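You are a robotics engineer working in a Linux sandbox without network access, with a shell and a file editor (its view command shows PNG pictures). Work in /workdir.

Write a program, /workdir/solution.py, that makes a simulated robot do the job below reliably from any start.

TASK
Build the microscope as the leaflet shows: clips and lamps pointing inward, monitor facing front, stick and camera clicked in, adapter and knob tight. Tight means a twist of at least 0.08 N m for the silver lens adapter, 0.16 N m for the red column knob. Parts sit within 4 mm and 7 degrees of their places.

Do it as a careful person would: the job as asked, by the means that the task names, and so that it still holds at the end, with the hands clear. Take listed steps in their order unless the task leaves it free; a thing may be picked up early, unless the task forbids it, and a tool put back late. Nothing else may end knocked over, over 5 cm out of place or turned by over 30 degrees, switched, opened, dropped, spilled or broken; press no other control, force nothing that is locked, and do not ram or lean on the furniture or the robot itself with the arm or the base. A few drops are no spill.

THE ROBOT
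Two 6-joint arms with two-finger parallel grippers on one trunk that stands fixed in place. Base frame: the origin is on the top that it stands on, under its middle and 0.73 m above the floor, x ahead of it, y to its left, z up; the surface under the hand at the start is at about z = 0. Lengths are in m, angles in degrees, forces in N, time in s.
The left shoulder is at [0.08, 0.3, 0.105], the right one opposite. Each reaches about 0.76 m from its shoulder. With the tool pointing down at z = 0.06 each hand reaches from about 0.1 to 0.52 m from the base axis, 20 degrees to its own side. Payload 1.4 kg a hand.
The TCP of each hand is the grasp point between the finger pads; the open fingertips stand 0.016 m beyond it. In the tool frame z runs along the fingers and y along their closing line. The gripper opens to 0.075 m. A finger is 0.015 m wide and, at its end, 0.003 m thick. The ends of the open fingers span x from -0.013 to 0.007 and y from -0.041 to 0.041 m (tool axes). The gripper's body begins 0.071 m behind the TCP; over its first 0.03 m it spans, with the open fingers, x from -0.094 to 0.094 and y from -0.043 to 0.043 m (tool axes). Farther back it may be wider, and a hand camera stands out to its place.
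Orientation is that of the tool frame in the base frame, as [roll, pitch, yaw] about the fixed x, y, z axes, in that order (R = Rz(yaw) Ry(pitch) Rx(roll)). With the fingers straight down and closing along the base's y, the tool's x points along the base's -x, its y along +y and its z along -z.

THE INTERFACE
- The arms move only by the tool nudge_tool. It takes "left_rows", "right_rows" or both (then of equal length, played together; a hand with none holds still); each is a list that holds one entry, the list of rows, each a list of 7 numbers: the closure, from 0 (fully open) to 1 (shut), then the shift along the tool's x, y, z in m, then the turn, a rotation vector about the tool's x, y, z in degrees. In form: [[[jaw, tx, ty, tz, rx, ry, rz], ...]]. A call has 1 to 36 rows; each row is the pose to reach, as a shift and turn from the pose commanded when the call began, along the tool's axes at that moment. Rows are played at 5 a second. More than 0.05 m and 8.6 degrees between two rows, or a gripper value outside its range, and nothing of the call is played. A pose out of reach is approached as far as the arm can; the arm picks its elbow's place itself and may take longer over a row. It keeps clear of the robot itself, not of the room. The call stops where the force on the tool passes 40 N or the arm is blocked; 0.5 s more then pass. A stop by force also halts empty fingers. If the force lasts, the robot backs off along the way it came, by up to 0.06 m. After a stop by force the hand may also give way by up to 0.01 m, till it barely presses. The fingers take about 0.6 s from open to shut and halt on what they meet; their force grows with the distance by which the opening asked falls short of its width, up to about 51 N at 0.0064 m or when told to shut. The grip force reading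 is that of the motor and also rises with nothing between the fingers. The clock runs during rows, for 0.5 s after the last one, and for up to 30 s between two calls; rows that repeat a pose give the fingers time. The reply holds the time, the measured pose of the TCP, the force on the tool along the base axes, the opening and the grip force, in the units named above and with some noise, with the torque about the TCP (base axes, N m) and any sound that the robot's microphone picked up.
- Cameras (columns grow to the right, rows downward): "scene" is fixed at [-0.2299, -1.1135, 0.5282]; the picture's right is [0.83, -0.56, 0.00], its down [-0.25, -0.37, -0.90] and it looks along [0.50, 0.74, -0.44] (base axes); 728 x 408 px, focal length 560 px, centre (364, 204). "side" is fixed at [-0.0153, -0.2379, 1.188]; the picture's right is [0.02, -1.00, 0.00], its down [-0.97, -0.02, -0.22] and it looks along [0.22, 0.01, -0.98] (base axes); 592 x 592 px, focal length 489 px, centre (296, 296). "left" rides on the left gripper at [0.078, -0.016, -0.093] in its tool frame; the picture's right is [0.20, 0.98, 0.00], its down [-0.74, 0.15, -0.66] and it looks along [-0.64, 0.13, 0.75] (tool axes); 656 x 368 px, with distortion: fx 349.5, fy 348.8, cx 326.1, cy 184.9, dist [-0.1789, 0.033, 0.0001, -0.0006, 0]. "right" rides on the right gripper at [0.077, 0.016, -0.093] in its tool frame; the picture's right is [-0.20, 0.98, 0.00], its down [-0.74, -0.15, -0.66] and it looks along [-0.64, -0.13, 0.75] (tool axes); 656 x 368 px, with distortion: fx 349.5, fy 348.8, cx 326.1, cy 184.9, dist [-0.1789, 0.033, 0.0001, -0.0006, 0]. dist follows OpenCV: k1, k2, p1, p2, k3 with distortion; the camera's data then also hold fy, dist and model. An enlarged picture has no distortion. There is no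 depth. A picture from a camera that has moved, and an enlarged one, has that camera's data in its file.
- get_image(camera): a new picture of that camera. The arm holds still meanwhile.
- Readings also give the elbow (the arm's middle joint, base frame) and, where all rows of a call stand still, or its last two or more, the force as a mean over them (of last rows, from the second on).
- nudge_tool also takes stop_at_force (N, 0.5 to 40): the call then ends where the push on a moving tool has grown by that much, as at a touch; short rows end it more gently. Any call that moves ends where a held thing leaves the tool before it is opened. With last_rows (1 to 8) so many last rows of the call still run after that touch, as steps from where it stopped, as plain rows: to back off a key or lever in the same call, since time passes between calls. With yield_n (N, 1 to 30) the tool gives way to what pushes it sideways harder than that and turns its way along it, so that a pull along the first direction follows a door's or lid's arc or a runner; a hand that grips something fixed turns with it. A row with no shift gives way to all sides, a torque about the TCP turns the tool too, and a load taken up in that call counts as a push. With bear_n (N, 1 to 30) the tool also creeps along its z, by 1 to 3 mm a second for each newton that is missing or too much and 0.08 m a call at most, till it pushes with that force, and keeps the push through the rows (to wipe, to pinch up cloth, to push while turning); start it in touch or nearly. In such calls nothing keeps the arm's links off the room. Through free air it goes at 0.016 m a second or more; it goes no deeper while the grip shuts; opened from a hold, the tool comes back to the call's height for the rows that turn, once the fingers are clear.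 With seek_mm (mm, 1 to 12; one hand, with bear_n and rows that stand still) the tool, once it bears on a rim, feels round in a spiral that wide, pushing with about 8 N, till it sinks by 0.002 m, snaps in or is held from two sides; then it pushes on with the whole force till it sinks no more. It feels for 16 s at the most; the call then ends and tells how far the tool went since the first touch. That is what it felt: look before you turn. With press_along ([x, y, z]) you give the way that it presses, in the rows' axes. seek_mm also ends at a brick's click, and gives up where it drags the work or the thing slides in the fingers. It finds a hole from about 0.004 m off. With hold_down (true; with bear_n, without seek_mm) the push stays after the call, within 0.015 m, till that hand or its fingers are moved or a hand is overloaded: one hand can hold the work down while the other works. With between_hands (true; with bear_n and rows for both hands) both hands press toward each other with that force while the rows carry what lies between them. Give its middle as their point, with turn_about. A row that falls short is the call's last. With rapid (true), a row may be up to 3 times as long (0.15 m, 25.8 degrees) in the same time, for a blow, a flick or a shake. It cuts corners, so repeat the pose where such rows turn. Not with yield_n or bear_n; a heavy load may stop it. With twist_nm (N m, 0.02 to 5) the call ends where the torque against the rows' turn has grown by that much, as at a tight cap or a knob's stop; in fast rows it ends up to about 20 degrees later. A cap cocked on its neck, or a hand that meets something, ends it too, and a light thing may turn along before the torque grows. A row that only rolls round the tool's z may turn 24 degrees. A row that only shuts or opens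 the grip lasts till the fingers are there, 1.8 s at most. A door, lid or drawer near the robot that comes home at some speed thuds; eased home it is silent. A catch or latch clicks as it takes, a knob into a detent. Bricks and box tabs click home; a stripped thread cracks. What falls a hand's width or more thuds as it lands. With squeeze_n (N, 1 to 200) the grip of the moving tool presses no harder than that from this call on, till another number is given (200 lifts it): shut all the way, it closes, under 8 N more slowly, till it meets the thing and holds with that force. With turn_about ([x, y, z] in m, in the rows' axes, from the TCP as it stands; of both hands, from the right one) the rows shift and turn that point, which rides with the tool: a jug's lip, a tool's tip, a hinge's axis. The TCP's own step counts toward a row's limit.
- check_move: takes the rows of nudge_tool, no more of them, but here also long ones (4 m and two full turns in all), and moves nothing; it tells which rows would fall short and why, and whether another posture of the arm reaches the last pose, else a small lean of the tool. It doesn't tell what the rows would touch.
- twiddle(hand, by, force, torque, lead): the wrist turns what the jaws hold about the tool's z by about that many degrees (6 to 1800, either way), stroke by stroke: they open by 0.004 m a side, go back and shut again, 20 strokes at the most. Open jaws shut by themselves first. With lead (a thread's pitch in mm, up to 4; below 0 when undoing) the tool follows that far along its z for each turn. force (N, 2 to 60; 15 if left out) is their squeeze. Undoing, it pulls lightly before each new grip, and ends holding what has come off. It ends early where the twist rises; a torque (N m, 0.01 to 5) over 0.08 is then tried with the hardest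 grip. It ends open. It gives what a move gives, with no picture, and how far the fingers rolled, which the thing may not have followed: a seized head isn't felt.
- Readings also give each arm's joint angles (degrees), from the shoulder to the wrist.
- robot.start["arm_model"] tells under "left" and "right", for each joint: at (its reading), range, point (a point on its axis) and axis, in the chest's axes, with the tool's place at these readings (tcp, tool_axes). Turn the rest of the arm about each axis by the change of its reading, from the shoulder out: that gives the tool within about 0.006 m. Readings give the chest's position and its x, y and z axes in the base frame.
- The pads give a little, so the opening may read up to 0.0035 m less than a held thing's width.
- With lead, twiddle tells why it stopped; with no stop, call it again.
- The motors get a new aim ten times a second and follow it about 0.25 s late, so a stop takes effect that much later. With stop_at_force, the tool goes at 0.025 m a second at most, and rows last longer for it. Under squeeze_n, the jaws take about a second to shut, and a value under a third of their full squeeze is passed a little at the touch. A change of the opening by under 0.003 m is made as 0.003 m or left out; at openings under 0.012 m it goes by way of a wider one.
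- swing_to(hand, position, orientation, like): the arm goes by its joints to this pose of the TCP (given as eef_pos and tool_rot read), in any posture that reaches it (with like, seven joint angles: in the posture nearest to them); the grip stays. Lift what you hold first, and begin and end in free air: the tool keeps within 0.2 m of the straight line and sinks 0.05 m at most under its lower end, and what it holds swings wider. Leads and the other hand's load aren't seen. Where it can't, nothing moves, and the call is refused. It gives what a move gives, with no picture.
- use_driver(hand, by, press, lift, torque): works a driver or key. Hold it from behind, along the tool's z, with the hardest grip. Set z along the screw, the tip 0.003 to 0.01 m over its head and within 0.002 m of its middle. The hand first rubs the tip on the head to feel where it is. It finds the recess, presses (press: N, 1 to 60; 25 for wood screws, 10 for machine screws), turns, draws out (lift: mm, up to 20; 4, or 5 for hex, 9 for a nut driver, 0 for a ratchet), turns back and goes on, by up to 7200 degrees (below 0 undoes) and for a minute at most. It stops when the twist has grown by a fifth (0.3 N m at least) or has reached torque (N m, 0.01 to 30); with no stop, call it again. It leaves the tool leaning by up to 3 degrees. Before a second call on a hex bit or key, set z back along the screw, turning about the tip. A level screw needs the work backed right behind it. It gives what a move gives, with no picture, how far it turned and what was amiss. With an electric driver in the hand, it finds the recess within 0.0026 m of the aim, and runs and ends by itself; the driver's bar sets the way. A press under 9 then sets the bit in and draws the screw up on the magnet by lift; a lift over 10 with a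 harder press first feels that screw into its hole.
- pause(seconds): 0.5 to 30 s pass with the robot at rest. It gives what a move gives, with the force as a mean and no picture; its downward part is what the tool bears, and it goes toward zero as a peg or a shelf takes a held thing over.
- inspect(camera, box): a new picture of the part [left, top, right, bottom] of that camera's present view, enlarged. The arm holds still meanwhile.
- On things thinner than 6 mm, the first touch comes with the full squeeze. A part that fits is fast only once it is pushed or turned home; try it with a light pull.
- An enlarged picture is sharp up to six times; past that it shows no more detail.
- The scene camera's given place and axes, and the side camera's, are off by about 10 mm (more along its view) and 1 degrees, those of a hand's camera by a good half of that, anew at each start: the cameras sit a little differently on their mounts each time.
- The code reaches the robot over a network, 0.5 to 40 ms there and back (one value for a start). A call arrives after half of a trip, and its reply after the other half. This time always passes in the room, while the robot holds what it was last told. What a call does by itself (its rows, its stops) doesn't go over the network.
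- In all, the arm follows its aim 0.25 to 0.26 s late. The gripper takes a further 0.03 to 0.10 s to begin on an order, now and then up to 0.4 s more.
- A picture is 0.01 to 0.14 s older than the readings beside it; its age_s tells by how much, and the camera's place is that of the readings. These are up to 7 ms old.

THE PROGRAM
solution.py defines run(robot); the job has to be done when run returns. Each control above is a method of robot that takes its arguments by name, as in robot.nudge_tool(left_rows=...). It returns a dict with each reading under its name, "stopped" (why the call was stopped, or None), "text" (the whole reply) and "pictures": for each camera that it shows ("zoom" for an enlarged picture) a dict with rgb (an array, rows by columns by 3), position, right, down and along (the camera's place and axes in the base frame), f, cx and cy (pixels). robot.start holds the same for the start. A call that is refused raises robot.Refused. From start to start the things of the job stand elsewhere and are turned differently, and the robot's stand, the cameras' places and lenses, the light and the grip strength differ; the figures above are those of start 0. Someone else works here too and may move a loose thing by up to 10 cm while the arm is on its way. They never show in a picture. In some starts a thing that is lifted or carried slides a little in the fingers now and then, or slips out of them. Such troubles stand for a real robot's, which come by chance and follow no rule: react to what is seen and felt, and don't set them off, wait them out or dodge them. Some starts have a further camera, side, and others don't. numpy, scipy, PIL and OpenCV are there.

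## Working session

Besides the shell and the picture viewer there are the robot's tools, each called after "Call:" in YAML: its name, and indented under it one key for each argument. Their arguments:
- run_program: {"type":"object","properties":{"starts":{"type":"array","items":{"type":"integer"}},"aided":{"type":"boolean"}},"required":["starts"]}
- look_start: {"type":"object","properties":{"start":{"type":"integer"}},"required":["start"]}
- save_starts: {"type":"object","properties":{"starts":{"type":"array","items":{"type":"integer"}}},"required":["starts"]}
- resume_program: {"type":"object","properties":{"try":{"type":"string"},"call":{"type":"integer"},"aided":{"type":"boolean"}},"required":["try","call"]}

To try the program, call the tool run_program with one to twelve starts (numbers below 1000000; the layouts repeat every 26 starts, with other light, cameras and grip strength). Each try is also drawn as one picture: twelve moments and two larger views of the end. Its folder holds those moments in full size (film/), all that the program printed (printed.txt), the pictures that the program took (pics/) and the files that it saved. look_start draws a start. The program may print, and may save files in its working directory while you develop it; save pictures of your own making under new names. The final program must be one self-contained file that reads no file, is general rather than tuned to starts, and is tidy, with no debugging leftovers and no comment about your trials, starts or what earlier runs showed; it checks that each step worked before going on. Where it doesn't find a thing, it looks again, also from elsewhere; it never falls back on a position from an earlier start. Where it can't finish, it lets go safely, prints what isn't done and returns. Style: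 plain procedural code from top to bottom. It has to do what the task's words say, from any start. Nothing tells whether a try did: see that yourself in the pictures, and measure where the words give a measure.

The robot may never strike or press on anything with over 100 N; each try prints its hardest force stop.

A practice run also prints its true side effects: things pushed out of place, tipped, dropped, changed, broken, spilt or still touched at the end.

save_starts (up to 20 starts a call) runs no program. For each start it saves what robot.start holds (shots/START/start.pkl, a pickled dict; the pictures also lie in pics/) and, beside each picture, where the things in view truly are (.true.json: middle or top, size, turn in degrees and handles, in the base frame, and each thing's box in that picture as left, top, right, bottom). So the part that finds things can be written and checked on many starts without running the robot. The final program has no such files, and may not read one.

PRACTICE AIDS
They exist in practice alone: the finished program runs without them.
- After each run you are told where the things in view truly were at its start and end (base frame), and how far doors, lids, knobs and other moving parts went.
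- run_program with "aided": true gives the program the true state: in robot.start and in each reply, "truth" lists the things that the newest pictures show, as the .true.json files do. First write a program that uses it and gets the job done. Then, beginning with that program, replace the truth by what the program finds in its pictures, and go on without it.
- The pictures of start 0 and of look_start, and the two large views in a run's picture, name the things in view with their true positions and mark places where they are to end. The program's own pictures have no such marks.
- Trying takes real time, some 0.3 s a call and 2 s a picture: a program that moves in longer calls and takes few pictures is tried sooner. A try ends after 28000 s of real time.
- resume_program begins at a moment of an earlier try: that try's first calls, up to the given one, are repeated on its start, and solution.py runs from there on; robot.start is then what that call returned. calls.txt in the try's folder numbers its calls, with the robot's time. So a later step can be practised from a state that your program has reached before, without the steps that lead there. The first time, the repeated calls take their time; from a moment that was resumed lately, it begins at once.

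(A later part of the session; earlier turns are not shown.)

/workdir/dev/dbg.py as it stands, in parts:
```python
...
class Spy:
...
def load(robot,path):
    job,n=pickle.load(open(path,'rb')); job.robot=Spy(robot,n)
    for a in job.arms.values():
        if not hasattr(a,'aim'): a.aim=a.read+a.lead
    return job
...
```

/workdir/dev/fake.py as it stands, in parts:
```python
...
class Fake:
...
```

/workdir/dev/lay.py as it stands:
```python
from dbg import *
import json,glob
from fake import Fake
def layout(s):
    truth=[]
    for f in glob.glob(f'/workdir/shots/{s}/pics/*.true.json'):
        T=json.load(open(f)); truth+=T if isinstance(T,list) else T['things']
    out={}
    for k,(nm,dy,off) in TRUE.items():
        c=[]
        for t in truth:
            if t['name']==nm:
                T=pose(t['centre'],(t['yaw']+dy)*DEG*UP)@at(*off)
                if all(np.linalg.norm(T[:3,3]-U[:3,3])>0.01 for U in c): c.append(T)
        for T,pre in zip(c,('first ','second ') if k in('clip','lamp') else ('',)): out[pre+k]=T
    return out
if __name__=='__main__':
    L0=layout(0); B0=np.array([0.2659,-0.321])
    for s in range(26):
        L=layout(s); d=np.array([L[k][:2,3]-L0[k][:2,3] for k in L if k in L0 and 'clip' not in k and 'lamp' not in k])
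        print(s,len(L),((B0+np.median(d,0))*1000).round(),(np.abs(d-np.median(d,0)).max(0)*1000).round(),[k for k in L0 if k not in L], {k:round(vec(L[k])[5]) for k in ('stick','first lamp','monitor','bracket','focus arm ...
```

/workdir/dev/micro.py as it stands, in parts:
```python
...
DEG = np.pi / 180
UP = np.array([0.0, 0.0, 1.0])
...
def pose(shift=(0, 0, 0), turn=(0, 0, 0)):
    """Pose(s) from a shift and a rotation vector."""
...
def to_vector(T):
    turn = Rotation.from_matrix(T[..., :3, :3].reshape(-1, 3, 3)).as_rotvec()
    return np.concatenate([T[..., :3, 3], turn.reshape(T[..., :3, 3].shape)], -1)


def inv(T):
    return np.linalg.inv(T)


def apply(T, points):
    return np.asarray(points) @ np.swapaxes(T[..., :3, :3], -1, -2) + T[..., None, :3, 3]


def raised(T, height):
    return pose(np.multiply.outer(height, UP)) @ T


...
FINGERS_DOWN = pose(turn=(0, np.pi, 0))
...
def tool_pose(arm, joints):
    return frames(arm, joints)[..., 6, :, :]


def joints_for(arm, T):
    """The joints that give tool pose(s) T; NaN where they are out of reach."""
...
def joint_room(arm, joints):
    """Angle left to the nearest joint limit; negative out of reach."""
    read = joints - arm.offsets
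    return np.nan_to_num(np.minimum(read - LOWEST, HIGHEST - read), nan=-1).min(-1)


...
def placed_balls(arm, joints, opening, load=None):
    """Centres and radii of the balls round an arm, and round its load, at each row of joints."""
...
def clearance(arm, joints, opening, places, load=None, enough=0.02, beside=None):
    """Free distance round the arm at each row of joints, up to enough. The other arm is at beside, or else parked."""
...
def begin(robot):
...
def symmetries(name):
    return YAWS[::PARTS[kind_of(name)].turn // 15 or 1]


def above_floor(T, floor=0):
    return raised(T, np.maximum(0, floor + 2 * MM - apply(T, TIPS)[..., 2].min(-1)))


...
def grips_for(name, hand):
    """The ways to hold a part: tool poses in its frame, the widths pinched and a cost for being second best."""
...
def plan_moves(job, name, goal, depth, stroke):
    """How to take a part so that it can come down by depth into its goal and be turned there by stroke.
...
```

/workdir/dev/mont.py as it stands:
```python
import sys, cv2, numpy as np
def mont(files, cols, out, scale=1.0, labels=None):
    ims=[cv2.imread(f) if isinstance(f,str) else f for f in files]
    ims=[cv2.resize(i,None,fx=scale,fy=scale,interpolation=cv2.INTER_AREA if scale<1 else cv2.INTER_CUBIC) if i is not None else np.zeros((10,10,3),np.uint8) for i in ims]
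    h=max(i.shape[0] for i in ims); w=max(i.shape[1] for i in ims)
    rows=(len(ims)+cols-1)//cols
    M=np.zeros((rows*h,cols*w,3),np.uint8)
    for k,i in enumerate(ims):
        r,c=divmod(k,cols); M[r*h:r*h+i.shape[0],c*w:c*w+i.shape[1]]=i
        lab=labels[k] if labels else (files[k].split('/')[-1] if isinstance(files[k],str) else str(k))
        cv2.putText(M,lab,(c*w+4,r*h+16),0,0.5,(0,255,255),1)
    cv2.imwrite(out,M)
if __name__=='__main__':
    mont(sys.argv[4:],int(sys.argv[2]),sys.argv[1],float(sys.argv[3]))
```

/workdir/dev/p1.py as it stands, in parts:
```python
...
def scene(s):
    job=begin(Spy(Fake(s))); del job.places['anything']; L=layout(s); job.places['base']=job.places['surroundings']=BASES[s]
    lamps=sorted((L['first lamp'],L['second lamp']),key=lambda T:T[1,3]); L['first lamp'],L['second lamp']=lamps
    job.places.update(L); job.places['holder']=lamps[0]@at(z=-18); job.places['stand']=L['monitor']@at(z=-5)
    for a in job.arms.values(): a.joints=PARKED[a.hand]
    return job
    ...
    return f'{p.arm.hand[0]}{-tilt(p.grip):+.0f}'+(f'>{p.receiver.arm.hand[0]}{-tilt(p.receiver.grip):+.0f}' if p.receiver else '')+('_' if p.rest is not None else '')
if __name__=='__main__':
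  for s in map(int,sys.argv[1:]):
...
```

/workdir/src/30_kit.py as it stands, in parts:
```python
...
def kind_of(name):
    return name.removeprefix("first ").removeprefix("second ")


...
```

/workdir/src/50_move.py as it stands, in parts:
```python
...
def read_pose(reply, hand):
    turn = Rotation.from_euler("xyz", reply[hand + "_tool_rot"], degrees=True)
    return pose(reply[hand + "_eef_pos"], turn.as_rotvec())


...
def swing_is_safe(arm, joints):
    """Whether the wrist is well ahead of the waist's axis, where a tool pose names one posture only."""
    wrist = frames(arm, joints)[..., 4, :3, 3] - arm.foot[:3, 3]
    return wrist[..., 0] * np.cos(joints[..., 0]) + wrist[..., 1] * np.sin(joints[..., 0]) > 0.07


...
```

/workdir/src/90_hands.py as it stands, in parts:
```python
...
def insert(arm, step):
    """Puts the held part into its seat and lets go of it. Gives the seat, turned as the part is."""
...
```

```bash
cd /workdir/dev; cat > p4.py <<'E'
from p1 import *
def detail(arm,tools,openings,lift,places):
    poses=np.concatenate([tools[...,None,:,:]@BACK,raised(tools[...,None,:,:],lift*np.array([0.3,0.6,1]))],-3)
    q=joints_for(arm,poses); room=np.where(swing_is_safe(arm,q),joint_room(arm,q)/DEG,-57).min(-1); cl=np.full(room.shape,-99.)
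    for o in np.unique(openings):
        some=(room>-3)&(openings==o)
        if some.any(): cl[some]=clearance(arm,np.nan_to_num(q[some]),o,places,enough=0.01).min(-1)/MM
    return room,cl,q
def who(arm,q,o,places):
    return sorted([(round(float(clearance(arm,q,o,{n:T},enough=0.01).min()/MM),1),n) for n,T in places.items()])[:2]
def upto(s,idx):
    job=scene(s); done=[]
    for st in LEAFLET[:idx]:
        goal=job.places[st.parent]@st.seat
        names=[n for n in job.places if kind_of(n)==st.kind and n not in done]
        n=names[0] if len(names)==1 else min(names,key=lambda n:plan_moves(job,n,goal,st.depth,st.stroke).cost); done.append(n); job.places[n]=goal
    return job,done
def report(s,idx,top=3):
    job,done=upto(s,idx); st=LEAFLET[idx]; name=next(n for n in job.places if kind_of(n)==st.kind and n not in done); goal=job.places[st.parent]@st.seat
    places={n:T for n,T in job.places.items() if n!=name}; turns=symmetries(name); print('==',s,name,'at',vec(job.places[name]),'goal',vec(goal))
    for h,arm in job.arms.items():
        g=grips_for(name,h); tilt=-np.degrees(np.arctan2(g.poses[:,2,0],-g.poses[:,2,2]))
        for what,tools,op,lift in (('take',above_floor((job.places[name]@turns)[:,None]@g.poses),g.widths+WIDER,0.03),('goal',(goal@turns)[:,None]@g.poses,g.widths+LOOSER,st.depth+4*MM)):
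            room,cl,q=detail(arm,tools,op,lift,places); ease=np.minimum(room/8,cl/5)
            for k in np.argsort(-ease.ravel())[:top]:
                t,i=np.unravel_index(k,ease.shape)
                if cl[t,i]==-99: continue
                qq=q[t,i]; rd=qq-arm.offsets; j=np.unravel_index(np.minimum(rd-LOWEST,HIGHEST-rd).argmin(),rd.shape)
                print(f'  {h[0]} {what} tilt {tilt[i]:+.0f} pad {(apply(g.poses[i],[PAD])[0]/MM).round()} room {room[t,i]:.1f} (pose {j[0]} q{j[1]}) clear {cl[t,i]:.1f}',who(arm,qq,op[i],places),'q',(qq[0]/DEG).round())
if __name__=='__main__':
    for a in sys.argv[1:]: report(*map(int,a.split(':')))
E
python3 p4.py 0:6 15:6 4:6 2:14 13:14 23:14 11:14
```

```text
== 0 long sleeve at [ 400. -169.    0.   -0.   -0. -115.] goal [ 335.61 -316.07   20.      0.      0.     -0.17]
  l take tilt +54 pad [ 7.  0. 68.] room 46.0 (pose 5 q2) clear 10.0 [(10.0, 'adapter'), (10.0, 'base')] q [-60.  39. -12. -75. -28. -23.]
  l take tilt +60 pad [ 7.  0. 68.] room 54.4 (pose 2 q4) clear 10.0 [(10.0, 'adapter'), (10.0, 'base')] q [-61.  37.  -4. -87. -31. -20.]
  l take tilt +42 pad [ 7.  0. 68.] room 20.1 (pose 5 q2) clear 10.0 [(10.0, 'adapter'), (10.0, 'base')] q [-58.  48. -35. -50. -22. -26.]
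  l goal tilt +78 pad [ 7.  0. 68.] room 1.7 (pose 5 q2) clear -1.6 [(-1.6, 'base'), (-1.5, 'holder')] q [ -59.   52.  -19. -109.   30.    7.]
  l goal tilt +78 pad [ 0.  0. 68.] room 8.8 (pose 5 q2) clear -2.0 [(-2.0, 'holder'), (4.7, 'base')] q [ -59.   51.  -16. -110.   31.    7.]
  l goal tilt +78 pad [ 0.  0. 56.] room 14.8 (pose 5 q2) clear -13.5 [(-13.5, 'holder'), (-2.7, 'fixtures')] q [ -59.   52.  -16. -112.   31.    7.]
  r take tilt +18 pad [ 0.  0. 68.] room 25.8 (pose 2 q3) clear 10.0 [(10.0, 'adapter'), (10.0, 'base')] q [ 20.  15.   8. -36. -13. -44.]
  r take tilt +12 pad [ 0.  0. 68.] room 20.2 (pose 2 q3) clear 10.0 [(10.0, 'adapter'), (10.0, 'base')] q [ 22.  19.   3. -31.  -8. -43.]
  r take tilt +12 pad [ 7.  0. 68.] room 19.9 (pose 2 q3) clear 10.0 [(10.0, 'adapter'), (10.0, 'base')] q [ 22.  20.   1. -30.  -8. -42.]
  r goal tilt +54 pad [ 0.  0. 68.] room 20.3 (pose 0 q2) clear 1.6 [(1.6, 'fixtures'), (4.8, 'base')] q [ -6. -39.  63. -77.  -4.  -3.]
  r goal tilt +54 pad [ 7.  0. 68.] room 21.1 (pose 0 q2) clear -0.7 [(-0.7, 'base'), (5.1, 'fixtures')] q [ -5. -37.  62. -79.  -4.  -3.]
  r goal tilt +48 pad [ 0.  0. 68.] room 26.2 (pose 0 q2) clear -3.4 [(-3.4, 'base'), (10.0, 'adapter')] q [ -5. -34.  57. -70.  -4.  -3.]
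== 15 long sleeve at [ 399. -144.    0.   -0.   -0.  -97.] goal [ 333.29 -315.63   20.      0.      0.     -0.24]
  l take tilt +42 pad [ 0.  0. 68.] room 20.5 (pose 5 q2) clear 10.0 [(10.0, 'adapter'), (10.0, 'base')] q [-46.  47. -34. -42.  31.  43.]
  l take tilt +48 pad [ 0.  0. 68.] room 32.8 (pose 5 q2) clear 10.0 [(10.0, 'adapter'), (10.0, 'base')] q [-44.  43. -24. -53.  36.  41.]
  l take tilt +48 pad [ 0.  0. 68.] room 31.2 (pose 5 q2) clear 10.0 [(10.0, 'adapter'), (10.0, 'base')] q [-61.  43. -25. -51. -37. -43.]
  l goal tilt +78 pad [ 7.  0. 68.] room 3.8 (pose 5 q2) clear -1.6 [(-1.6, 'base'), (-1.5, 'holder')] q [ -59.   52.  -18. -110.   30.    7.]
  l goal tilt +78 pad [ 0.  0. 68.] room 10.3 (pose 5 q2) clear -2.8 [(-2.8, 'holder'), (4.7, 'base')] q [ -59.   50.  -16. -111.   31.    7.]
  l goal tilt +78 pad [ 0.  0. 56.] room 16.0 (pose 5 q2) clear -13.5 [(-13.5, 'holder'), (-2.7, 'fixtures')] q [ -59.   52.  -15. -113.   31.    7.]
  r take tilt +12 pad [ 7.  0. 68.] room 16.6 (pose 2 q3) clear 10.0 [(10.0, 'adapter'), (10.0, 'base')] q [ 26.  22.  -2. -27. -10. -56.]
  r take tilt +18 pad [ 0.  0. 68.] room 20.7 (pose 2 q3) clear 10.0 [(10.0, 'adapter'), (10.0, 'base')] q [ 23.  19.   3. -31. -16. -59.]
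  r take tilt +12 pad [ 0.  0. 68.] room 16.8 (pose 2 q3) clear 10.0 [(10.0, 'adapter'), (10.0, 'base')] q [ 25.  22.  -1. -27. -10. -57.]
  r goal tilt +54 pad [ 0.  0. 68.] room 20.1 (pose 0 q2) clear 0.4 [(0.4, 'fixtures'), (4.8, 'base')] q [ -5. -40.  63. -77.  -4.  -3.]
  r goal tilt +54 pad [ 7.  0. 68.] room 20.8 (pose 0 q2) clear -0.7 [(-0.7, 'base'), (3.9, 'fixtures')] q [ -5. -38.  62. -78.  -4.  -3.]
  r goal tilt +48 pad [ 0.  0. 68.] room 25.9 (pose 0 q2) clear -3.4 [(-3.4, 'base'), (10.0, 'adapter')] q [ -5. -35.  57. -70.  -4.  -3.]
== 4 long sleeve at [ 395. -144.    0.   -0.   -0.  -95.] goal [ 333.95 -315.62   20.      0.      0.     -0.46]
  l take tilt +54 pad [ 0.  0. 68.] room 46.0 (pose 2 q4) clear 10.0 [(10.0, 'adapter'), (10.0, 'base')] q [-44.  38. -12. -67.  39.  36.]
  l take tilt +48 pad [ 0.  0. 68.] room 36.6 (pose 5 q2) clear 10.0 [(10.0, 'adapter'), (10.0, 'base')] q [-45.  41. -20. -56.  35.  39.]
  l take tilt +42 pad [ 0.  0. 68.] room 25.0 (pose 5 q2) clear 10.0 [(10.0, 'adapter'), (10.0, 'base')] q [-46.  45. -30. -45.  30.  40.]
  l goal tilt +78 pad [ 0.  0. 68.] room 9.6 (pose 5 q2) clear -1.5 [(-1.5, 'holder'), (4.7, 'base')] q [ -59.   51.  -16. -111.   31.    7.]
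  l goal tilt +78 pad [ 7.  0. 68.] room 2.9 (pose 5 q2) clear -1.6 [(-1.6, 'base'), (-0.3, 'holder')] q [ -59.   52.  -19. -109.   30.    7.]
  l goal tilt +84 pad [ 7.  0. 68.] room 22.0 (pose 5 q2) clear -10.9 [(-10.9, 'base'), (-6.8, 'holder')] q [ -59.   53.  -14. -122.   31.    4.]
  r take tilt +12 pad [ 7.  0. 68.] room 16.6 (pose 2 q3) clear 10.0 [(10.0, 'adapter'), (10.0, 'base')] q [ 27.  22.  -1. -27. -10. -58.]
  r take tilt +24 pad [ 0.  0. 68.] room 23.7 (pose 2 q3) clear 10.0 [(10.0, 'adapter'), (10.0, 'base')] q [ 20.  16.   8. -34. -22. -62.]
  r take tilt +12 pad [ 0.  0. 68.] room 16.7 (pose 2 q3) clear 10.0 [(10.0, 'adapter'), (10.0, 'base')] q [ 26.  21.   0. -27. -10. -59.]
  r goal tilt +54 pad [ 0.  0. 68.] room 20.2 (pose 0 q2) clear 0.7 [(0.7, 'fixtures'), (4.8, 'base')] q [ -5. -40.  63. -77.  -4.  -3.]
  r goal tilt +54 pad [ 7.  0. 68.] room 20.9 (pose 0 q2) clear -0.7 [(-0.7, 'base'), (4.2, 'fixtures')] q [ -5. -38.  62. -78.  -4.  -3.]
  r goal tilt +48 pad [ 0.  0. 68.] room 26.0 (pose 0 q2) clear -3.4 [(-3.4, 'base'), (10.0, 'adapter')] q [ -5. -35.  57. -70.  -3.  -3.]
== 2 monitor at [ 500. -585.    5.    0.    0.   -9.] goal [ 336.84 -416.33  177.8     0.      0.      0.25]
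  l goal tilt +96 pad [ 0. 47. 55.] room 16.6 (pose 5 q2) clear 10.0 [(10.0, 'adapter'), (10.0, 'base')] q [ -61.   56.  -41. -112.   29.   -3.]
  l goal tilt +96 pad [ 0. 47. 70.] room 11.9 (pose 5 q2) clear 10.0 [(10.0, 'adapter'), (10.0, 'base')] q [ -61.   56.  -45. -108.   29.   -3.]
  l goal tilt +96 pad [ 0. 42. 50.] room 14.4 (pose 5 q2) clear 7.1 [(7.1, 'knob'), (9.7, 'focus arm')] q [ -61.   58.  -43. -111.   29.   -3.]
  r take tilt +42 pad [  0. -42.  50.] room 2.8 (pose 5 q2) clear -4.4 [(-4.4, 'camera'), (10.0, 'adapter')] q [-29.  55. -47. -25.  39.  64.]
  r take tilt +48 pad [  0. -42.  50.] room 15.6 (pose 5 q2) clear -7.6 [(-7.6, 'camera'), (10.0, 'adapter')] q [-27.  52. -39. -32.  45.  64.]
  r take tilt +48 pad [  0. -42.  72.] room 5.9 (pose 5 q2) clear -8.8 [(-8.8, 'camera'), (10.0, 'adapter')] q [-27.  52. -45. -26.  45.  64.]
== 13 monitor at [ 472. -734.    5.    0.    0.  -21.] goal [ 338.11 -414.32  177.8     0.      0.      0.89]
  l goal tilt +96 pad [ 0. 47. 55.] room 18.5 (pose 5 q2) clear 10.0 [(10.0, 'adapter'), (10.0, 'base')] q [ -61.   55.  -40. -112.   28.   -3.]
  l goal tilt +96 pad [ 0. 47. 70.] room 14.0 (pose 5 q2) clear 10.0 [(10.0, 'adapter'), (10.0, 'base')] q [ -61.   55.  -43. -109.   28.   -3.]
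  l goal tilt +96 pad [ 0. 42. 50.] room 16.3 (pose 5 q2) clear 7.1 [(7.1, 'knob'), (9.7, 'focus arm')] q [ -61.   57.  -42. -112.   28.   -3.]
  r take tilt +78 pad [ 0.  0. 66.] room 10.7 (pose 2 q4) clear -7.7 [(-7.7, 'fixtures'), (0.2, 'camera')] q [-31.  61. -41. -60.  74.  49.]
  r take tilt +84 pad [ 0.  0. 66.] room 5.3 (pose 2 q4) clear -20.3 [(-20.3, 'fixtures'), (-2.2, 'camera')] q [-30.  58. -27. -88.  79.  32.]
  r take tilt -72 pad [ 0.  0. 66.] room 1.4 (pose 0 q5) clear -22.0 [(-22.0, 'bracket'), (-2.8, 'lens')] q [ -29.   70.  -46.  -48.   70. -116.]
== 23 monitor at [ 486. -677.    5.    0.    0.  -27.] goal [ 339.98 -406.    177.8     0.      0.      0.16]
  l goal tilt +96 pad [ 0. 47. 55.] room 22.1 (pose 5 q2) clear 10.0 [(10.0, 'adapter'), (10.0, 'base')] q [ -60.   53.  -36. -114.   30.   -3.]
  l goal tilt +96 pad [ 0. 47. 70.] room 18.0 (pose 5 q2) clear 10.0 [(10.0, 'adapter'), (10.0, 'base')] q [ -60.   53.  -40. -111.   30.   -3.]
  l goal tilt +96 pad [ 0. 42. 72.] room 13.8 (pose 5 q2) clear 9.5 [(9.5, 'bracket'), (10.0, 'adapter')] q [ -60.   55.  -43. -109.   29.   -3.]
== 11 monitor at [ 434. -752.    5.    0.    0.  -32.] goal [ 386.52 -407.56  177.8     0.      0.     -0.14]
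  l goal tilt +102 pad [ 0. 47. 55.] room 5.3 (pose 5 q2) clear 3.5 [(3.5, 'focus arm'), (6.6, 'knob')] q [ -56.   65.  -52. -118.   33.   -8.]
  l goal tilt +102 pad [ 0. 47. 70.] room -1.9 (pose 5 q2) clear 5.4 [(5.4, 'bracket'), (7.3, 'short sleeve')] q [ -56.   65.  -56. -114.   33.   -8.]
  l goal tilt +102 pad [ 0. 42. 50.] room 1.1 (pose 5 q2) clear -1.6 [(-1.6, 'focus arm'), (1.3, 'knob')] q [ -56.   67.  -55. -117.   33.   -8.]
```

```bash
cd /workdir/dev; python3 p4.py 5:12 7:12 21:12 19:7 23:7 10:5 18:5 10:2
```

```text
== 5 bracket at [ 550.25 -344.54    0.     -0.     -0.    -92.  ] goal [ 381.7  -264.7   172.8    -0.     -0.    -90.16]
  l goal tilt +72 pad [ 4.  0. 12.] room 22.9 (pose 5 q2) clear 9.5 [(9.5, 'short sleeve'), (10.0, 'adapter')] q [-52.  45. -35. -78.  36.  14.]
  l goal tilt +72 pad [-8.  0. 12.] room 28.3 (pose 5 q2) clear 9.5 [(9.5, 'short sleeve'), (10.0, 'adapter')] q [-51.  42. -30. -80.  36.  14.]
  l goal tilt +78 pad [ 4.  0. 11.] room 35.3 (pose 5 q2) clear 9.2 [(9.2, 'short sleeve'), (10.0, 'adapter')] q [-52.  42. -24. -93.  37.   9.]
  r take tilt -6 pad [100.   0.  12.] room 0.3 (pose 2 q3) clear 5.7 [(5.7, 'surroundings'), (6.7, 'fixtures')] q [-10.  58. -46. -13.   6. -98.]
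  r take tilt +0 pad [75.  0. 12.] room -3.0 (pose 2 q3) clear -5.3 [(-5.3, 'surroundings'), (6.4, 'camera')] q [ -9.  58. -47. -11.  -0. -97.]
  r take tilt -12 pad [100.   0.  12.] room 4.3 (pose 2 q3) clear -6.7 [(-6.7, 'surroundings'), (2.3, 'camera')] q [ -8.  57. -42. -16.  12. -96.]
== 7 bracket at [ 483.8  -377.63    0.      0.      0.    -67.  ] goal [ 335.27 -324.21  172.8     0.      0.    -89.98]
  l goal tilt +78 pad [ 4.  0. 11.] room 23.2 (pose 5 q2) clear 9.2 [(9.2, 'short sleeve'), (10.0, 'adapter')] q [-60.  49. -35. -90.  30.   7.]
  l goal tilt +78 pad [-8.  0. 11.] room 29.4 (pose 5 q2) clear 9.2 [(9.2, 'short sleeve'), (10.0, 'adapter')] q [-59.  46. -29. -92.  30.   7.]
  l goal tilt +72 pad [-8.  0. 12.] room 14.8 (pose 5 q2) clear 9.5 [(9.5, 'short sleeve'), (10.0, 'adapter')] q [-59.  49. -42. -77.  29.  10.]
  r take tilt +18 pad [75.  0. 13.] room 23.6 (pose 5 q3) clear -8.8 [(-8.8, 'camera'), (-7.4, 'surroundings')] q [-17.  44. -22. -33.  14.  49.]
  r take tilt +12 pad [50.  0. 12.] room 19.0 (pose 2 q3) clear -10.4 [(-10.4, 'surroundings'), (-10.3, 'camera')] q [-16.  44. -23. -29.   9.  50.]
  r take tilt +24 pad [75.  0. 13.] room 30.9 (pose 5 q3) clear -11.3 [(-11.3, 'surroundings'), (0.5, 'camera')] q [-15.  40. -15. -40.  19.  50.]
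  r goal tilt -30 pad [100.   0.  12.] room -2.5 (pose 2 q3) clear 7.5 [(7.5, 'base'), (10.0, 'adapter')] q [ -0.   1.   9. -10.  30. -90.]
== 21 bracket at [ 480.74 -179.54    0.      0.      0.    -65.  ] goal [384.25 -61.75 172.8   -0.    -0.   -90.48]
  l take tilt +42 pad [-8.  0. 14.] room 10.8 (pose 5 q2) clear -18.8 [(-18.8, 'long sleeve'), (-13.8, 'base')] q [-46.  60. -45. -56.  13.  14.]
  l take tilt +48 pad [-8.  0. 14.] room 29.4 (pose 5 q2) clear -24.1 [(-24.1, 'base'), (-18.1, 'long sleeve')] q [-45.  54. -29. -71.  14.  13.]
  l take tilt +54 pad [-8.  0. 13.] room 41.8 (pose 5 q2) clear -25.7 [(-25.7, 'base'), (-21.9, 'short sleeve')] q [-45.  50. -18. -84.  16.  12.]
  l goal tilt +60 pad [ 4.  0. 13.] room 39.7 (pose 2 q4) clear 10.0 [(10.0, 'adapter'), (10.0, 'base')] q [-36.  17.  -4. -58.  45.  35.]
  l goal tilt +42 pad [ 4.  0. 14.] room 17.1 (pose 2 q3) clear 10.0 [(10.0, 'adapter'), (10.0, 'base')] q [-41.  30. -33. -27.  31.  41.]
  l goal tilt +48 pad [ 4.  0. 14.] room 27.7 (pose 2 q3) clear 10.0 [(10.0, 'adapter'), (10.0, 'base')] q [-39.  25. -22. -37.  35.  40.]
  r take tilt +0 pad [50.  0. 12.] room 14.2 (pose 2 q3) clear 7.5 [(7.5, 'fixtures'), (10.0, 'adapter')] q [  15.   40.  -16.  -24.   -0. -100.]
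  r take tilt +0 pad [75.  0. 12.] room 13.3 (pose 2 q3) clear 7.5 [(7.5, 'fixtures'), (10.0, 'adapter')] q [  12.   42.  -18.  -24.   -0. -103.]
  r take tilt +6 pad [50.  0. 12.] room 12.9 (pose 2 q3) clear 6.9 [(6.9, 'fixtures'), (10.0, 'adapter')] q [  7.  44. -22. -23.   6.  72.]
  r goal tilt +66 pad [50.  0. 13.] room 14.2 (pose 2 q3) clear 10.0 [(10.0, 'adapter'), (10.0, 'base')] q [  8.   6.   8. -33. -65. -69.]
  r goal tilt +60 pad [50.  0. 13.] room 12.7 (pose 2 q3) clear 10.0 [(10.0, 'adapter'), (10.0, 'base')] q [ 10.   7.   4. -29. -58. -69.]
  r goal tilt +54 pad [50.  0. 13.] room 10.7 (pose 2 q3) clear 10.0 [(10.0, 'adapter'), (10.0, 'base')] q [ 13.   8.  -0. -25. -52. -68.]
== 19 focus arm at [ 297.51 -508.67   -0.      0.      0.      5.  ] goal [ 336.23 -324.62   98.4     0.      0.      0.42]
  r take tilt +0 pad [-4.  0. 15.] room 24.5 (pose 2 q3) clear 10.0 [(10.0, 'adapter'), (10.0, 'base')] q [-37.  20.  15. -35.  -0. -42.]
  r take tilt -6 pad [-10.   0.  19.] room 18.9 (pose 2 q3) clear 10.0 [(10.0, 'adapter'), (10.0, 'base')] q [-35.  23.  11. -30.   4. -40.]
  r take tilt +18 pad [-10.   0.  19.] room 37.5 (pose 2 q3) clear 10.0 [(10.0, 'adapter'), (10.0, 'base')] q [-45.   7.  29. -48. -14. -48.]
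  r goal tilt +48 pad [-4.  0. 15.] room 31.6 (pose 0 q2) clear 10.0 [(10.0, 'adapter'), (10.0, 'base')] q [ -8. -35.  51. -64.  -7.  -6.]
  r goal tilt +42 pad [-10.   0.  19.] room 32.7 (pose 5 q3) clear 10.0 [(10.0, 'adapter'), (10.0, 'base')] q [ -8. -32.  45. -56.  -6.  -6.]
  r goal tilt +48 pad [-10.   0.  19.] room 31.9 (pose 0 q2) clear 10.0 [(10.0, 'adapter'), (10.0, 'base')] q [ -9. -37.  51. -62.  -7.  -6.]
== 23 focus arm at [ 297.09 -509.77    0.      0.      0.     -9.  ] goal [ 339.71 -312.8    98.4     0.      0.      0.16]
  r take tilt +0 pad [-4.  0. 15.] room 24.1 (pose 2 q3) clear 10.0 [(10.0, 'adapter'), (10.0, 'base')] q [-38.  21.  14. -35.  -0. -29.]
  r take tilt +12 pad [-10.   0.  19.] room 35.3 (pose 2 q3) clear 10.0 [(10.0, 'adapter'), (10.0, 'base')] q [-42.  10.  26. -46.  -6. -32.]
  r take tilt +0 pad [-10.   0.  19.] room 23.6 (pose 2 q3) clear 10.0 [(10.0, 'adapter'), (10.0, 'base')] q [-39.  19.  15. -34.  -0. -30.]
  r goal tilt +48 pad [-4.  0. 15.] room 31.7 (pose 0 q2) clear 10.0 [(10.0, 'adapter'), (10.0, 'base')] q [ -4. -35.  51. -64.  -3.  -3.]
  r goal tilt +42 pad [-10.   0.  19.] room 33.2 (pose 5 q3) clear 10.0 [(10.0, 'adapter'), (10.0, 'base')] q [ -4. -31.  45. -56.  -3.  -3.]
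  r goal tilt +48 pad [-10.   0.  19.] room 32.0 (pose 0 q2) clear 10.0 [(10.0, 'adapter'), (10.0, 'base')] q [ -4. -37.  51. -62.  -3.  -3.]
== 10 second lamp at [377.5  252.82  18.     0.     0.     1.  ] goal [ 292.95 -145.32   20.      0.      0.     89.88]
  l take tilt +54 pad [22.  0. 68.] room 29.4 (pose 1 q2) clear 10.0 [(10.0, 'adapter'), (10.0, 'base')] q [-12. -19.  53. -88. -11.  -8.]
  l take tilt +36 pad [22.  0. 68.] room 49.3 (pose 0 q2) clear 10.0 [(10.0, 'adapter'), (10.0, 'base')] q [-10.  -7.  34. -62.  -6.  -9.]
  l take tilt +30 pad [22.  0. 68.] room 43.8 (pose 2 q3) clear 10.0 [(10.0, 'adapter'), (10.0, 'base')] q [ -9.  -2.  27. -54.  -5.  -9.]
  l goal tilt +30 pad [22.  0. 68.] room 32.7 (pose 2 q3) clear 10.0 [(10.0, 'adapter'), (10.0, 'base')] q [-58.  31. -16. -41.  15.  29.]
  l goal tilt +24 pad [22.  0. 68.] room 22.1 (pose 2 q3) clear 10.0 [(10.0, 'adapter'), (10.0, 'base')] q [-59.  37. -26. -31.  12.  29.]
  l goal tilt +36 pad [22.  0. 68.] room 42.8 (pose 2 q3) clear 10.0 [(10.0, 'adapter'), (10.0, 'base')] q [-57.  26.  -6. -51.  19.  28.]
  r take tilt +78 pad [22.  0. 68.] room -0.6 (pose 5 q2) clear 7.3 [(7.3, 'fixtures'), (10.0, 'adapter')] q [ 72.  68. -54. -71.  68.  31.]
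  r take tilt +84 pad [22.  0. 68.] room 13.1 (pose 2 q4) clear -5.3 [(-5.3, 'fixtures'), (10.0, 'adapter')] q [ 73.  65. -40. -96.  71.  18.]
  r take tilt +90 pad [22.  0. 68.] room 11.4 (pose 2 q4) clear -17.0 [(-17.0, 'fixtures'), (10.0, 'adapter')] q [  73.   67.  -34. -123.   72.    0.]
  r goal tilt +54 pad [22.  0. 68.] room 32.8 (pose 2 q3) clear 10.0 [(10.0, 'adapter'), (10.0, 'base')] q [ 15. -10.  40. -50. -51. -66.]
  r goal tilt +36 pad [22.  0. 68.] room 28.2 (pose 2 q3) clear 10.0 [(10.0, 'adapter'), (10.0, 'base')] q [ 25.  -7.  31. -41. -32. -60.]
  r goal tilt +30 pad [22.  0. 68.] room 25.9 (pose 2 q3) clear 10.0 [(10.0, 'adapter'), (10.0, 'base')] q [ 29.  -5.  28. -38. -26. -58.]
== 18 second lamp at [366.5  248.82  18.     0.     0.     1.  ] goal [ 292.94 -146.65   20.      0.      0.     90.07]
  l take tilt +54 pad [22.  0. 68.] room 28.0 (pose 1 q2) clear 10.0 [(10.0, 'adapter'), (10.0, 'base')] q [-14. -22.  55. -86. -12.  -9.]
  l take tilt +36 pad [22.  0. 68.] room 47.4 (pose 0 q2) clear 10.0 [(10.0, 'adapter'), (10.0, 'base')] q [-11.  -9.  36. -62.  -7. -10.]
  l take tilt +30 pad [22.  0. 68.] room 43.3 (pose 2 q3) clear 10.0 [(10.0, 'adapter'), (10.0, 'base')] q [-11.  -5.  29. -54.  -6. -10.]
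  l goal tilt +30 pad [22.  0. 68.] room 32.7 (pose 2 q3) clear 10.0 [(10.0, 'adapter'), (10.0, 'base')] q [-58.  31. -16. -41.  15.  28.]
  l goal tilt +24 pad [22.  0. 68.] room 22.0 (pose 2 q3) clear 10.0 [(10.0, 'adapter'), (10.0, 'base')] q [-59.  37. -27. -31.  12.  28.]
  l goal tilt +36 pad [22.  0. 68.] room 42.8 (pose 2 q3) clear 10.0 [(10.0, 'adapter'), (10.0, 'base')] q [-57.  26.  -7. -51.  19.  28.]
  r take tilt +78 pad [22.  0. 68.] room 7.9 (pose 5 q2) clear 7.3 [(7.3, 'fixtures'), (10.0, 'adapter')] q [ 73.  65. -48. -72.  68.  32.]
  r take tilt +84 pad [22.  0. 68.] room 12.2 (pose 2 q4) clear -5.3 [(-5.3, 'fixtures'), (10.0, 'adapter')] q [ 74.  62. -36. -97.  72.  18.]
  r take tilt +90 pad [22.  0. 68.] room 10.4 (pose 2 q4) clear -17.0 [(-17.0, 'fixtures'), (10.0, 'adapter')] q [  74.   65.  -30. -125.   73.    0.]
  r goal tilt +54 pad [22.  0. 68.] room 32.1 (pose 2 q3) clear 10.0 [(10.0, 'adapter'), (10.0, 'base')] q [ 14. -10.  40. -49. -52. -66.]
  r goal tilt +48 pad [22.  0. 68.] room 31.2 (pose 2 q3) clear 10.0 [(10.0, 'adapter'), (10.0, 'base')] q [ 18. -10.  37. -46. -45. -64.]
  r goal tilt +30 pad [22.  0. 68.] room 25.6 (pose 2 q3) clear 10.0 [(10.0, 'adapter'), (10.0, 'base')] q [ 28.  -5.  28. -38. -26. -58.]
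== 10 first clip at [121.2 244.4   0.   -0.   -0.  -91. ] goal [ 293.02 -110.32   30.      0.      0.     89.88]
  l take tilt -42 pad [ 0.  0. 12.] room 8.6 (pose 2 q3) clear -4.3 [(-4.3, 'fixtures'), (1.3, 'adapter')] q [-54.  19.  42. -20.  -4.   5.]
  l take tilt -30 pad [ 0.  0. 12.] room 14.5 (pose 2 q3) clear -12.0 [(-12.0, 'fixtures'), (-3.4, 'surroundings')] q [  1.  -2.  56. -27.  13. -24.]
  l take tilt -24 pad [ 0.  0. 12.] room 15.1 (pose 2 q3) clear -13.3 [(-13.3, 'fixtures'), (5.2, 'surroundings')] q [ -1. -10.  58. -27.  12. -28.]
  l goal tilt +18 pad [ 0.  0. 13.] room 24.1 (pose 2 q3) clear 6.4 [(6.4, 'plate'), (10.0, 'adapter')] q [-61.  40. -22. -33.  -9. -30.]
  l goal tilt +18 pad [ 0.  0. 13.] room 13.2 (pose 2 q3) clear 6.4 [(6.4, 'plate'), (10.0, 'adapter')] q [-59.  43. -29. -23.  16.  60.]
  l goal tilt +18 pad [ 0.  0. 13.] room 24.2 (pose 2 q3) clear 6.4 [(6.4, 'plate'), (10.0, 'adapter')] q [-60.  40. -22. -33.   9.  29.]
  r take tilt +48 pad [ 0.  0. 14.] room 15.7 (pose 5 q2) clear -7.7 [(-7.7, 'fixtures'), (10.0, 'adapter')] q [ 73.  58. -40. -32. -46. -69.]
  r take tilt +54 pad [ 0.  0. 13.] room 51.2 (pose 2 q4) clear -10.3 [(-10.3, 'fixtures'), (10.0, 'adapter')] q [ 75.  38.   3. -85. -34. -29.]
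  r take tilt +54 pad [ 0.  0. 13.] room 22.7 (pose 5 q2) clear -10.3 [(-10.3, 'fixtures'), (10.0, 'adapter')] q [ 72.  56. -35. -38. -52. -69.]
  r goal tilt +18 pad [ 0.  0. 13.] room 38.7 (pose 2 q3) clear 6.4 [(6.4, 'plate'), (10.0, 'adapter')] q [ 40.   1.  31. -50.   3.   9.]
  r goal tilt +18 pad [ 0.  0. 13.] room 37.6 (pose 2 q3) clear 6.4 [(6.4, 'plate'), (10.0, 'adapter')] q [ 38.   1.  30. -49.  -7. -21.]
  r goal tilt +18 pad [ 0.  0. 13.] room 25.3 (pose 2 q3) clear 6.4 [(6.4, 'plate'), (8.9, 'base')] q [ 42.   6.  25. -37.  17.  71.]
```

```bash
cd /workdir; python3 - <<'E'
import pickle,numpy as np
s=pickle.load(open('shots/10/start.pkl','rb'))
print(s['arm_model']['left'])
E
ls shots/10/pics; python3 dev/mont.py tmp/a.jpg 2 1.0 shots/10/pics/*scene.png shots/11/pics/*scene.png shots/5/pics/*scene.png shots/7/pics/*scene.png; grep -rn "fall short\|falls short\|itself\|too near\|would hit" runs/*/log.txt runs/*/printed.txt | cut -c1-260 | head
```

```text
{'at': [0.5, 24.69, 0.0, 75.17, 81.27, 89.64, 0.55], 'range': [[-148.0, 173.0], [-88.0, 118.0], [0.0, 0.0], [2.0, 175.0], [-88.0, 88.0], [2.0, 178.0], [-118.0, 118.0]], 'point': [[0.06, 0.3, -0.0409], [0.08, 0.2998, 0.0], [0.08, 0.2998, 0.0], [0.1903, 0.2988, 0.2399], [0.4419, 0.2966, 0.257], [0.4799, 0.2963, 0.1823], [0.4398, 0.2965, 0.1478]], 'axis': [[0.0, 0.0, -1.0], [0.0087, 1.0, 0.0], [0.0, 0.0, 0.0], [0.0087, 1.0, 0.0], [0.0087, 1.0, 0.0], [0.9998, -0.0087, -0.0198], [0.0198, 0.0061, 0.9998]], 'slides': [False, False, False, False, False, False, False], 'tcp': [0.3932, 0.2956, 0.0177], 'tool_axes': [[-0.9998, -0.0008, 0.0198], [-0.0009, 1.0, -0.006], [-0.0198, -0.0061, -0.9998]]}
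000_left.json
000_left.png
000_left.true.json
000_right.json
000_right.png
000_right.true.json
000_scene.json
000_scene.png
000_scene.true.json
000_side.json
000_side.png
000_side.true.json
runs/005_start5/printed.txt:25:{'stopped': None, 'text': 'right hand would fall short: row 1, 2 (row 1: joint 4 at its end (1 is at the shoulder); short by 0.004 m and 0.0 degrees; no clear posture reaches the last pose from here; it does with the tool turned 
```

View /workdir/tmp/a.jpg

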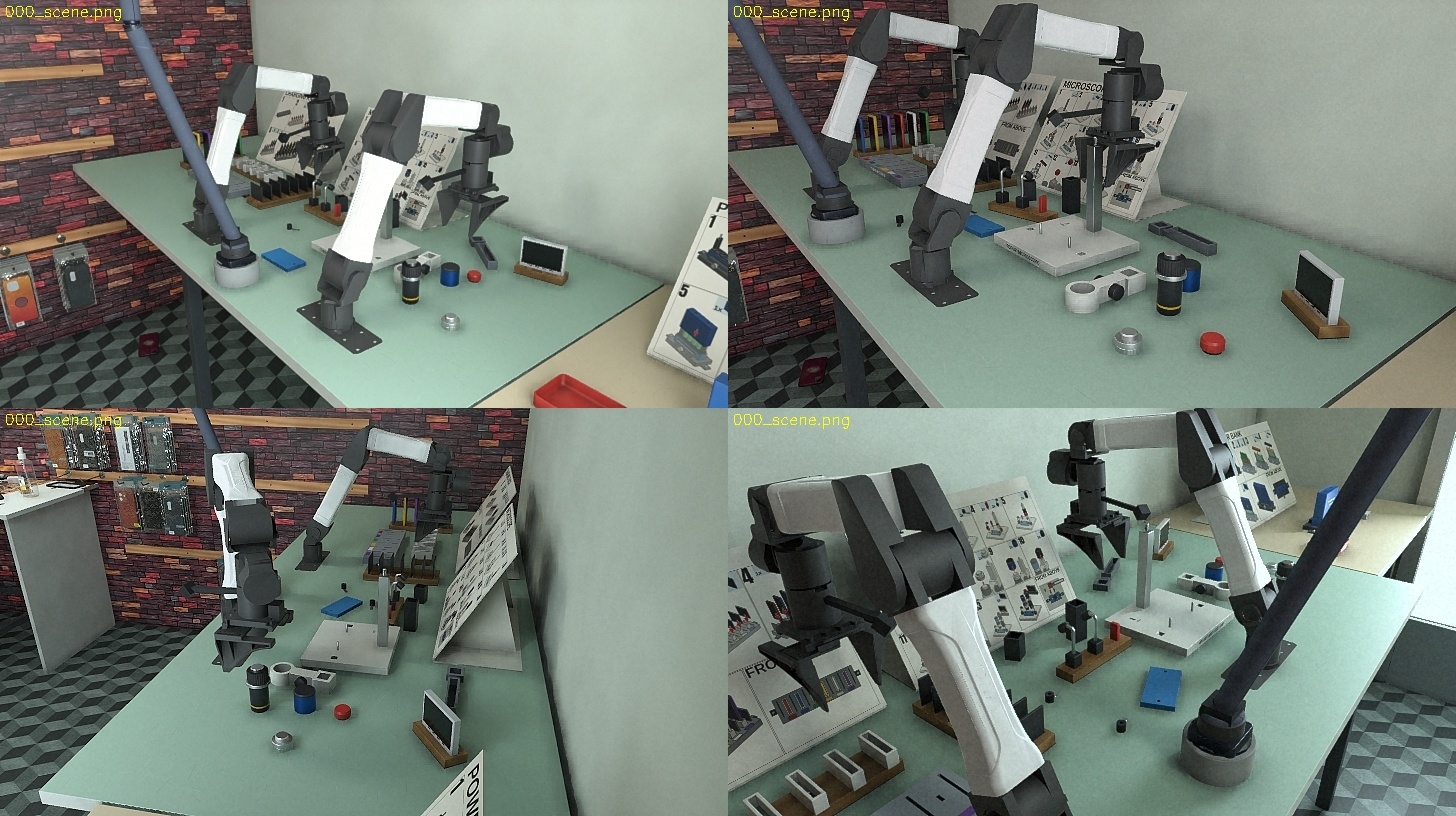

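```bash
cd /workdir; cat > solution.py <<'E'
import sys; sys.path.insert(0,'/workdir/dev')
from dbg import *
def run(robot):
    job=begin(robot); arm=job.arms['left']; rng=np.random.default_rng(1); out=[]
    n=60000; r=rng.uniform(0.07,0.3,n); a=rng.uniform(-1.3,0.8,n)
    T=pose(np.c_[0.06+r*np.cos(a),0.3+r*np.sin(a),rng.uniform(0.015,0.2,n)],np.outer(a,UP))@pose(turn=np.c_[rng.normal(size=n)*0.4,rng.uniform(-1.1,0.9,n),np.zeros(n)])@FINGERS_DOWN@pose(turn=np.outer(rng.uniform(-1.9,1.9,n),UP))
    q=joints_for(arm,T); ok=(joint_room(arm,q)>2*DEG); q=q[ok]; q=q[swing_is_safe(arm,q)][:6000]
    c,rad=placed_balls(arm,q,30); d=np.hypot(c[...,0]-0.06,c[...,1]-0.3); d=np.hypot(d,np.maximum(0,c[...,2]-0.11))-rad
    near=d[:,11:].min(1); q=q[(near>0.02)&(near<0.095)&((c[...,2]-rad).min(1)>0)][:500]
    T0=read_pose(robot.start,'left')
    for qq in q:
        v=to_vector(inv(T0)@tool_pose(arm,qq))
        try: t=robot.check_move(left_rows=[[[0.6,*v[:3],*v[3:]/DEG]]])['text']
        except robot.Refused as e: t='REFUSED '+str(e)
        out.append((qq,t))
    pickle.dump(out,open('checks.pkl','wb')); print(len(out))
E
```

```text
(no output)
```

Call:
run_program:
  starts: [10]

```text
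start 10: the program ran to its end; ended at 18 s after 500 calls; force stops 0; side effects: none; picture: runs/027_start10/film.png
truly, at the start (base frame, m): blue stage plate middle [0.125, 0.009, 0.005], turned -87.0 degrees; stage clip middle [0.121, 0.233, 0.007], turned -91.0 degrees; spot lamp middle [0.388, 0.253, 0.051], turned 1.0 degrees; stage clip middle [0.251, 0.167, 0.007], turned -58.0 degrees; spot lamp middle [0.389, 0.193, 0.051], turned 1.0 degrees; long column sleeve middle [0.478, 0.016, 0.039], turned -98.0 degrees; short column sleeve middle [0.443, 0.203, 0.023], turned -100.0 degrees; focus arm middle [0.333, -0.236, 0.014], turned -81.0 degrees; zoom lens middle [0.234, -0.32, 0.046], turned -104.0 degrees; grey monitor bracket middle [0.532, -0.266, 0.011], turned -125.0 degrees; small monitor middle [0.547, -0.421, 0.045], turned -75.0 degrees; red memory stick middle [0.379, 0.135, 0.031], turned -89.0 degrees; silver lens adapter middle [0.228, -0.439, 0.012], turned -77.0 degrees; blue camera middle [0.359, -0.314, 0.021], turned -89.0 degrees; red column knob middle [0.411, -0.34, 0.009], turned -90.0 degrees; black divider middle [0.397, 0.402, 0.036], turned 0.0 degrees
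truly, at the end (base frame, m): blue stage plate middle [0.125, 0.009, 0.005], turned -87.0 degrees; stage clip middle [0.121, 0.233, 0.007], turned -91.0 degrees; spot lamp middle [0.388, 0.253, 0.051], turned 1.0 degrees; stage clip middle [0.251, 0.167, 0.007], turned -58.0 degrees; spot lamp middle [0.389, 0.193, 0.051], turned 1.0 degrees; long column sleeve middle [0.478, 0.016, 0.039], turned -98.0 degrees; short column sleeve middle [0.443, 0.203, 0.023], turned -100.0 degrees; focus arm middle [0.333, -0.236, 0.014], turned -81.0 degrees; zoom lens middle [0.234, -0.32, 0.046], turned -104.0 degrees; grey monitor bracket middle [0.532, -0.266, 0.011], turned -125.0 degrees; small monitor middle [0.547, -0.421, 0.045], turned -75.0 degrees; red memory stick middle [0.379, 0.135, 0.031], turned -89.0 degrees; silver lens adapter middle [0.228, -0.439, 0.012], turned -77.0 degrees; blue camera middle [0.359, -0.314, 0.021], turned -89.0 degrees; red column knob middle [0.411, -0.34, 0.009], turned -90.0 degrees; black divider middle [0.397, 0.402, 0.036], turned 0.0 degrees
500
```

```bash
cd /workdir/dev; cat > u1.py <<'E'
from fake import *
import re,collections
job=begin(Spy(Fake(10))); arm=job.arms['left']
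D=pickle.load(open('/workdir/runs/027_start10/checks.pkl','rb'))
print(collections.Counter(re.sub(r'[-\d.]+','#',t)[:150] for q,t in D).most_common(12))
E
python3 u1.py
```

```text
[('every row is in reach', 265), ("left hand would fall short: row # (row #: the arm would meet the robot's body; short by # m and # degrees; no clear posture reaches the last pose from", 232), ("left hand would fall short: row # (row #: the arm would meet the robot's body; short by # m and # degrees; another posture of the arm reaches the last", 3)]
```

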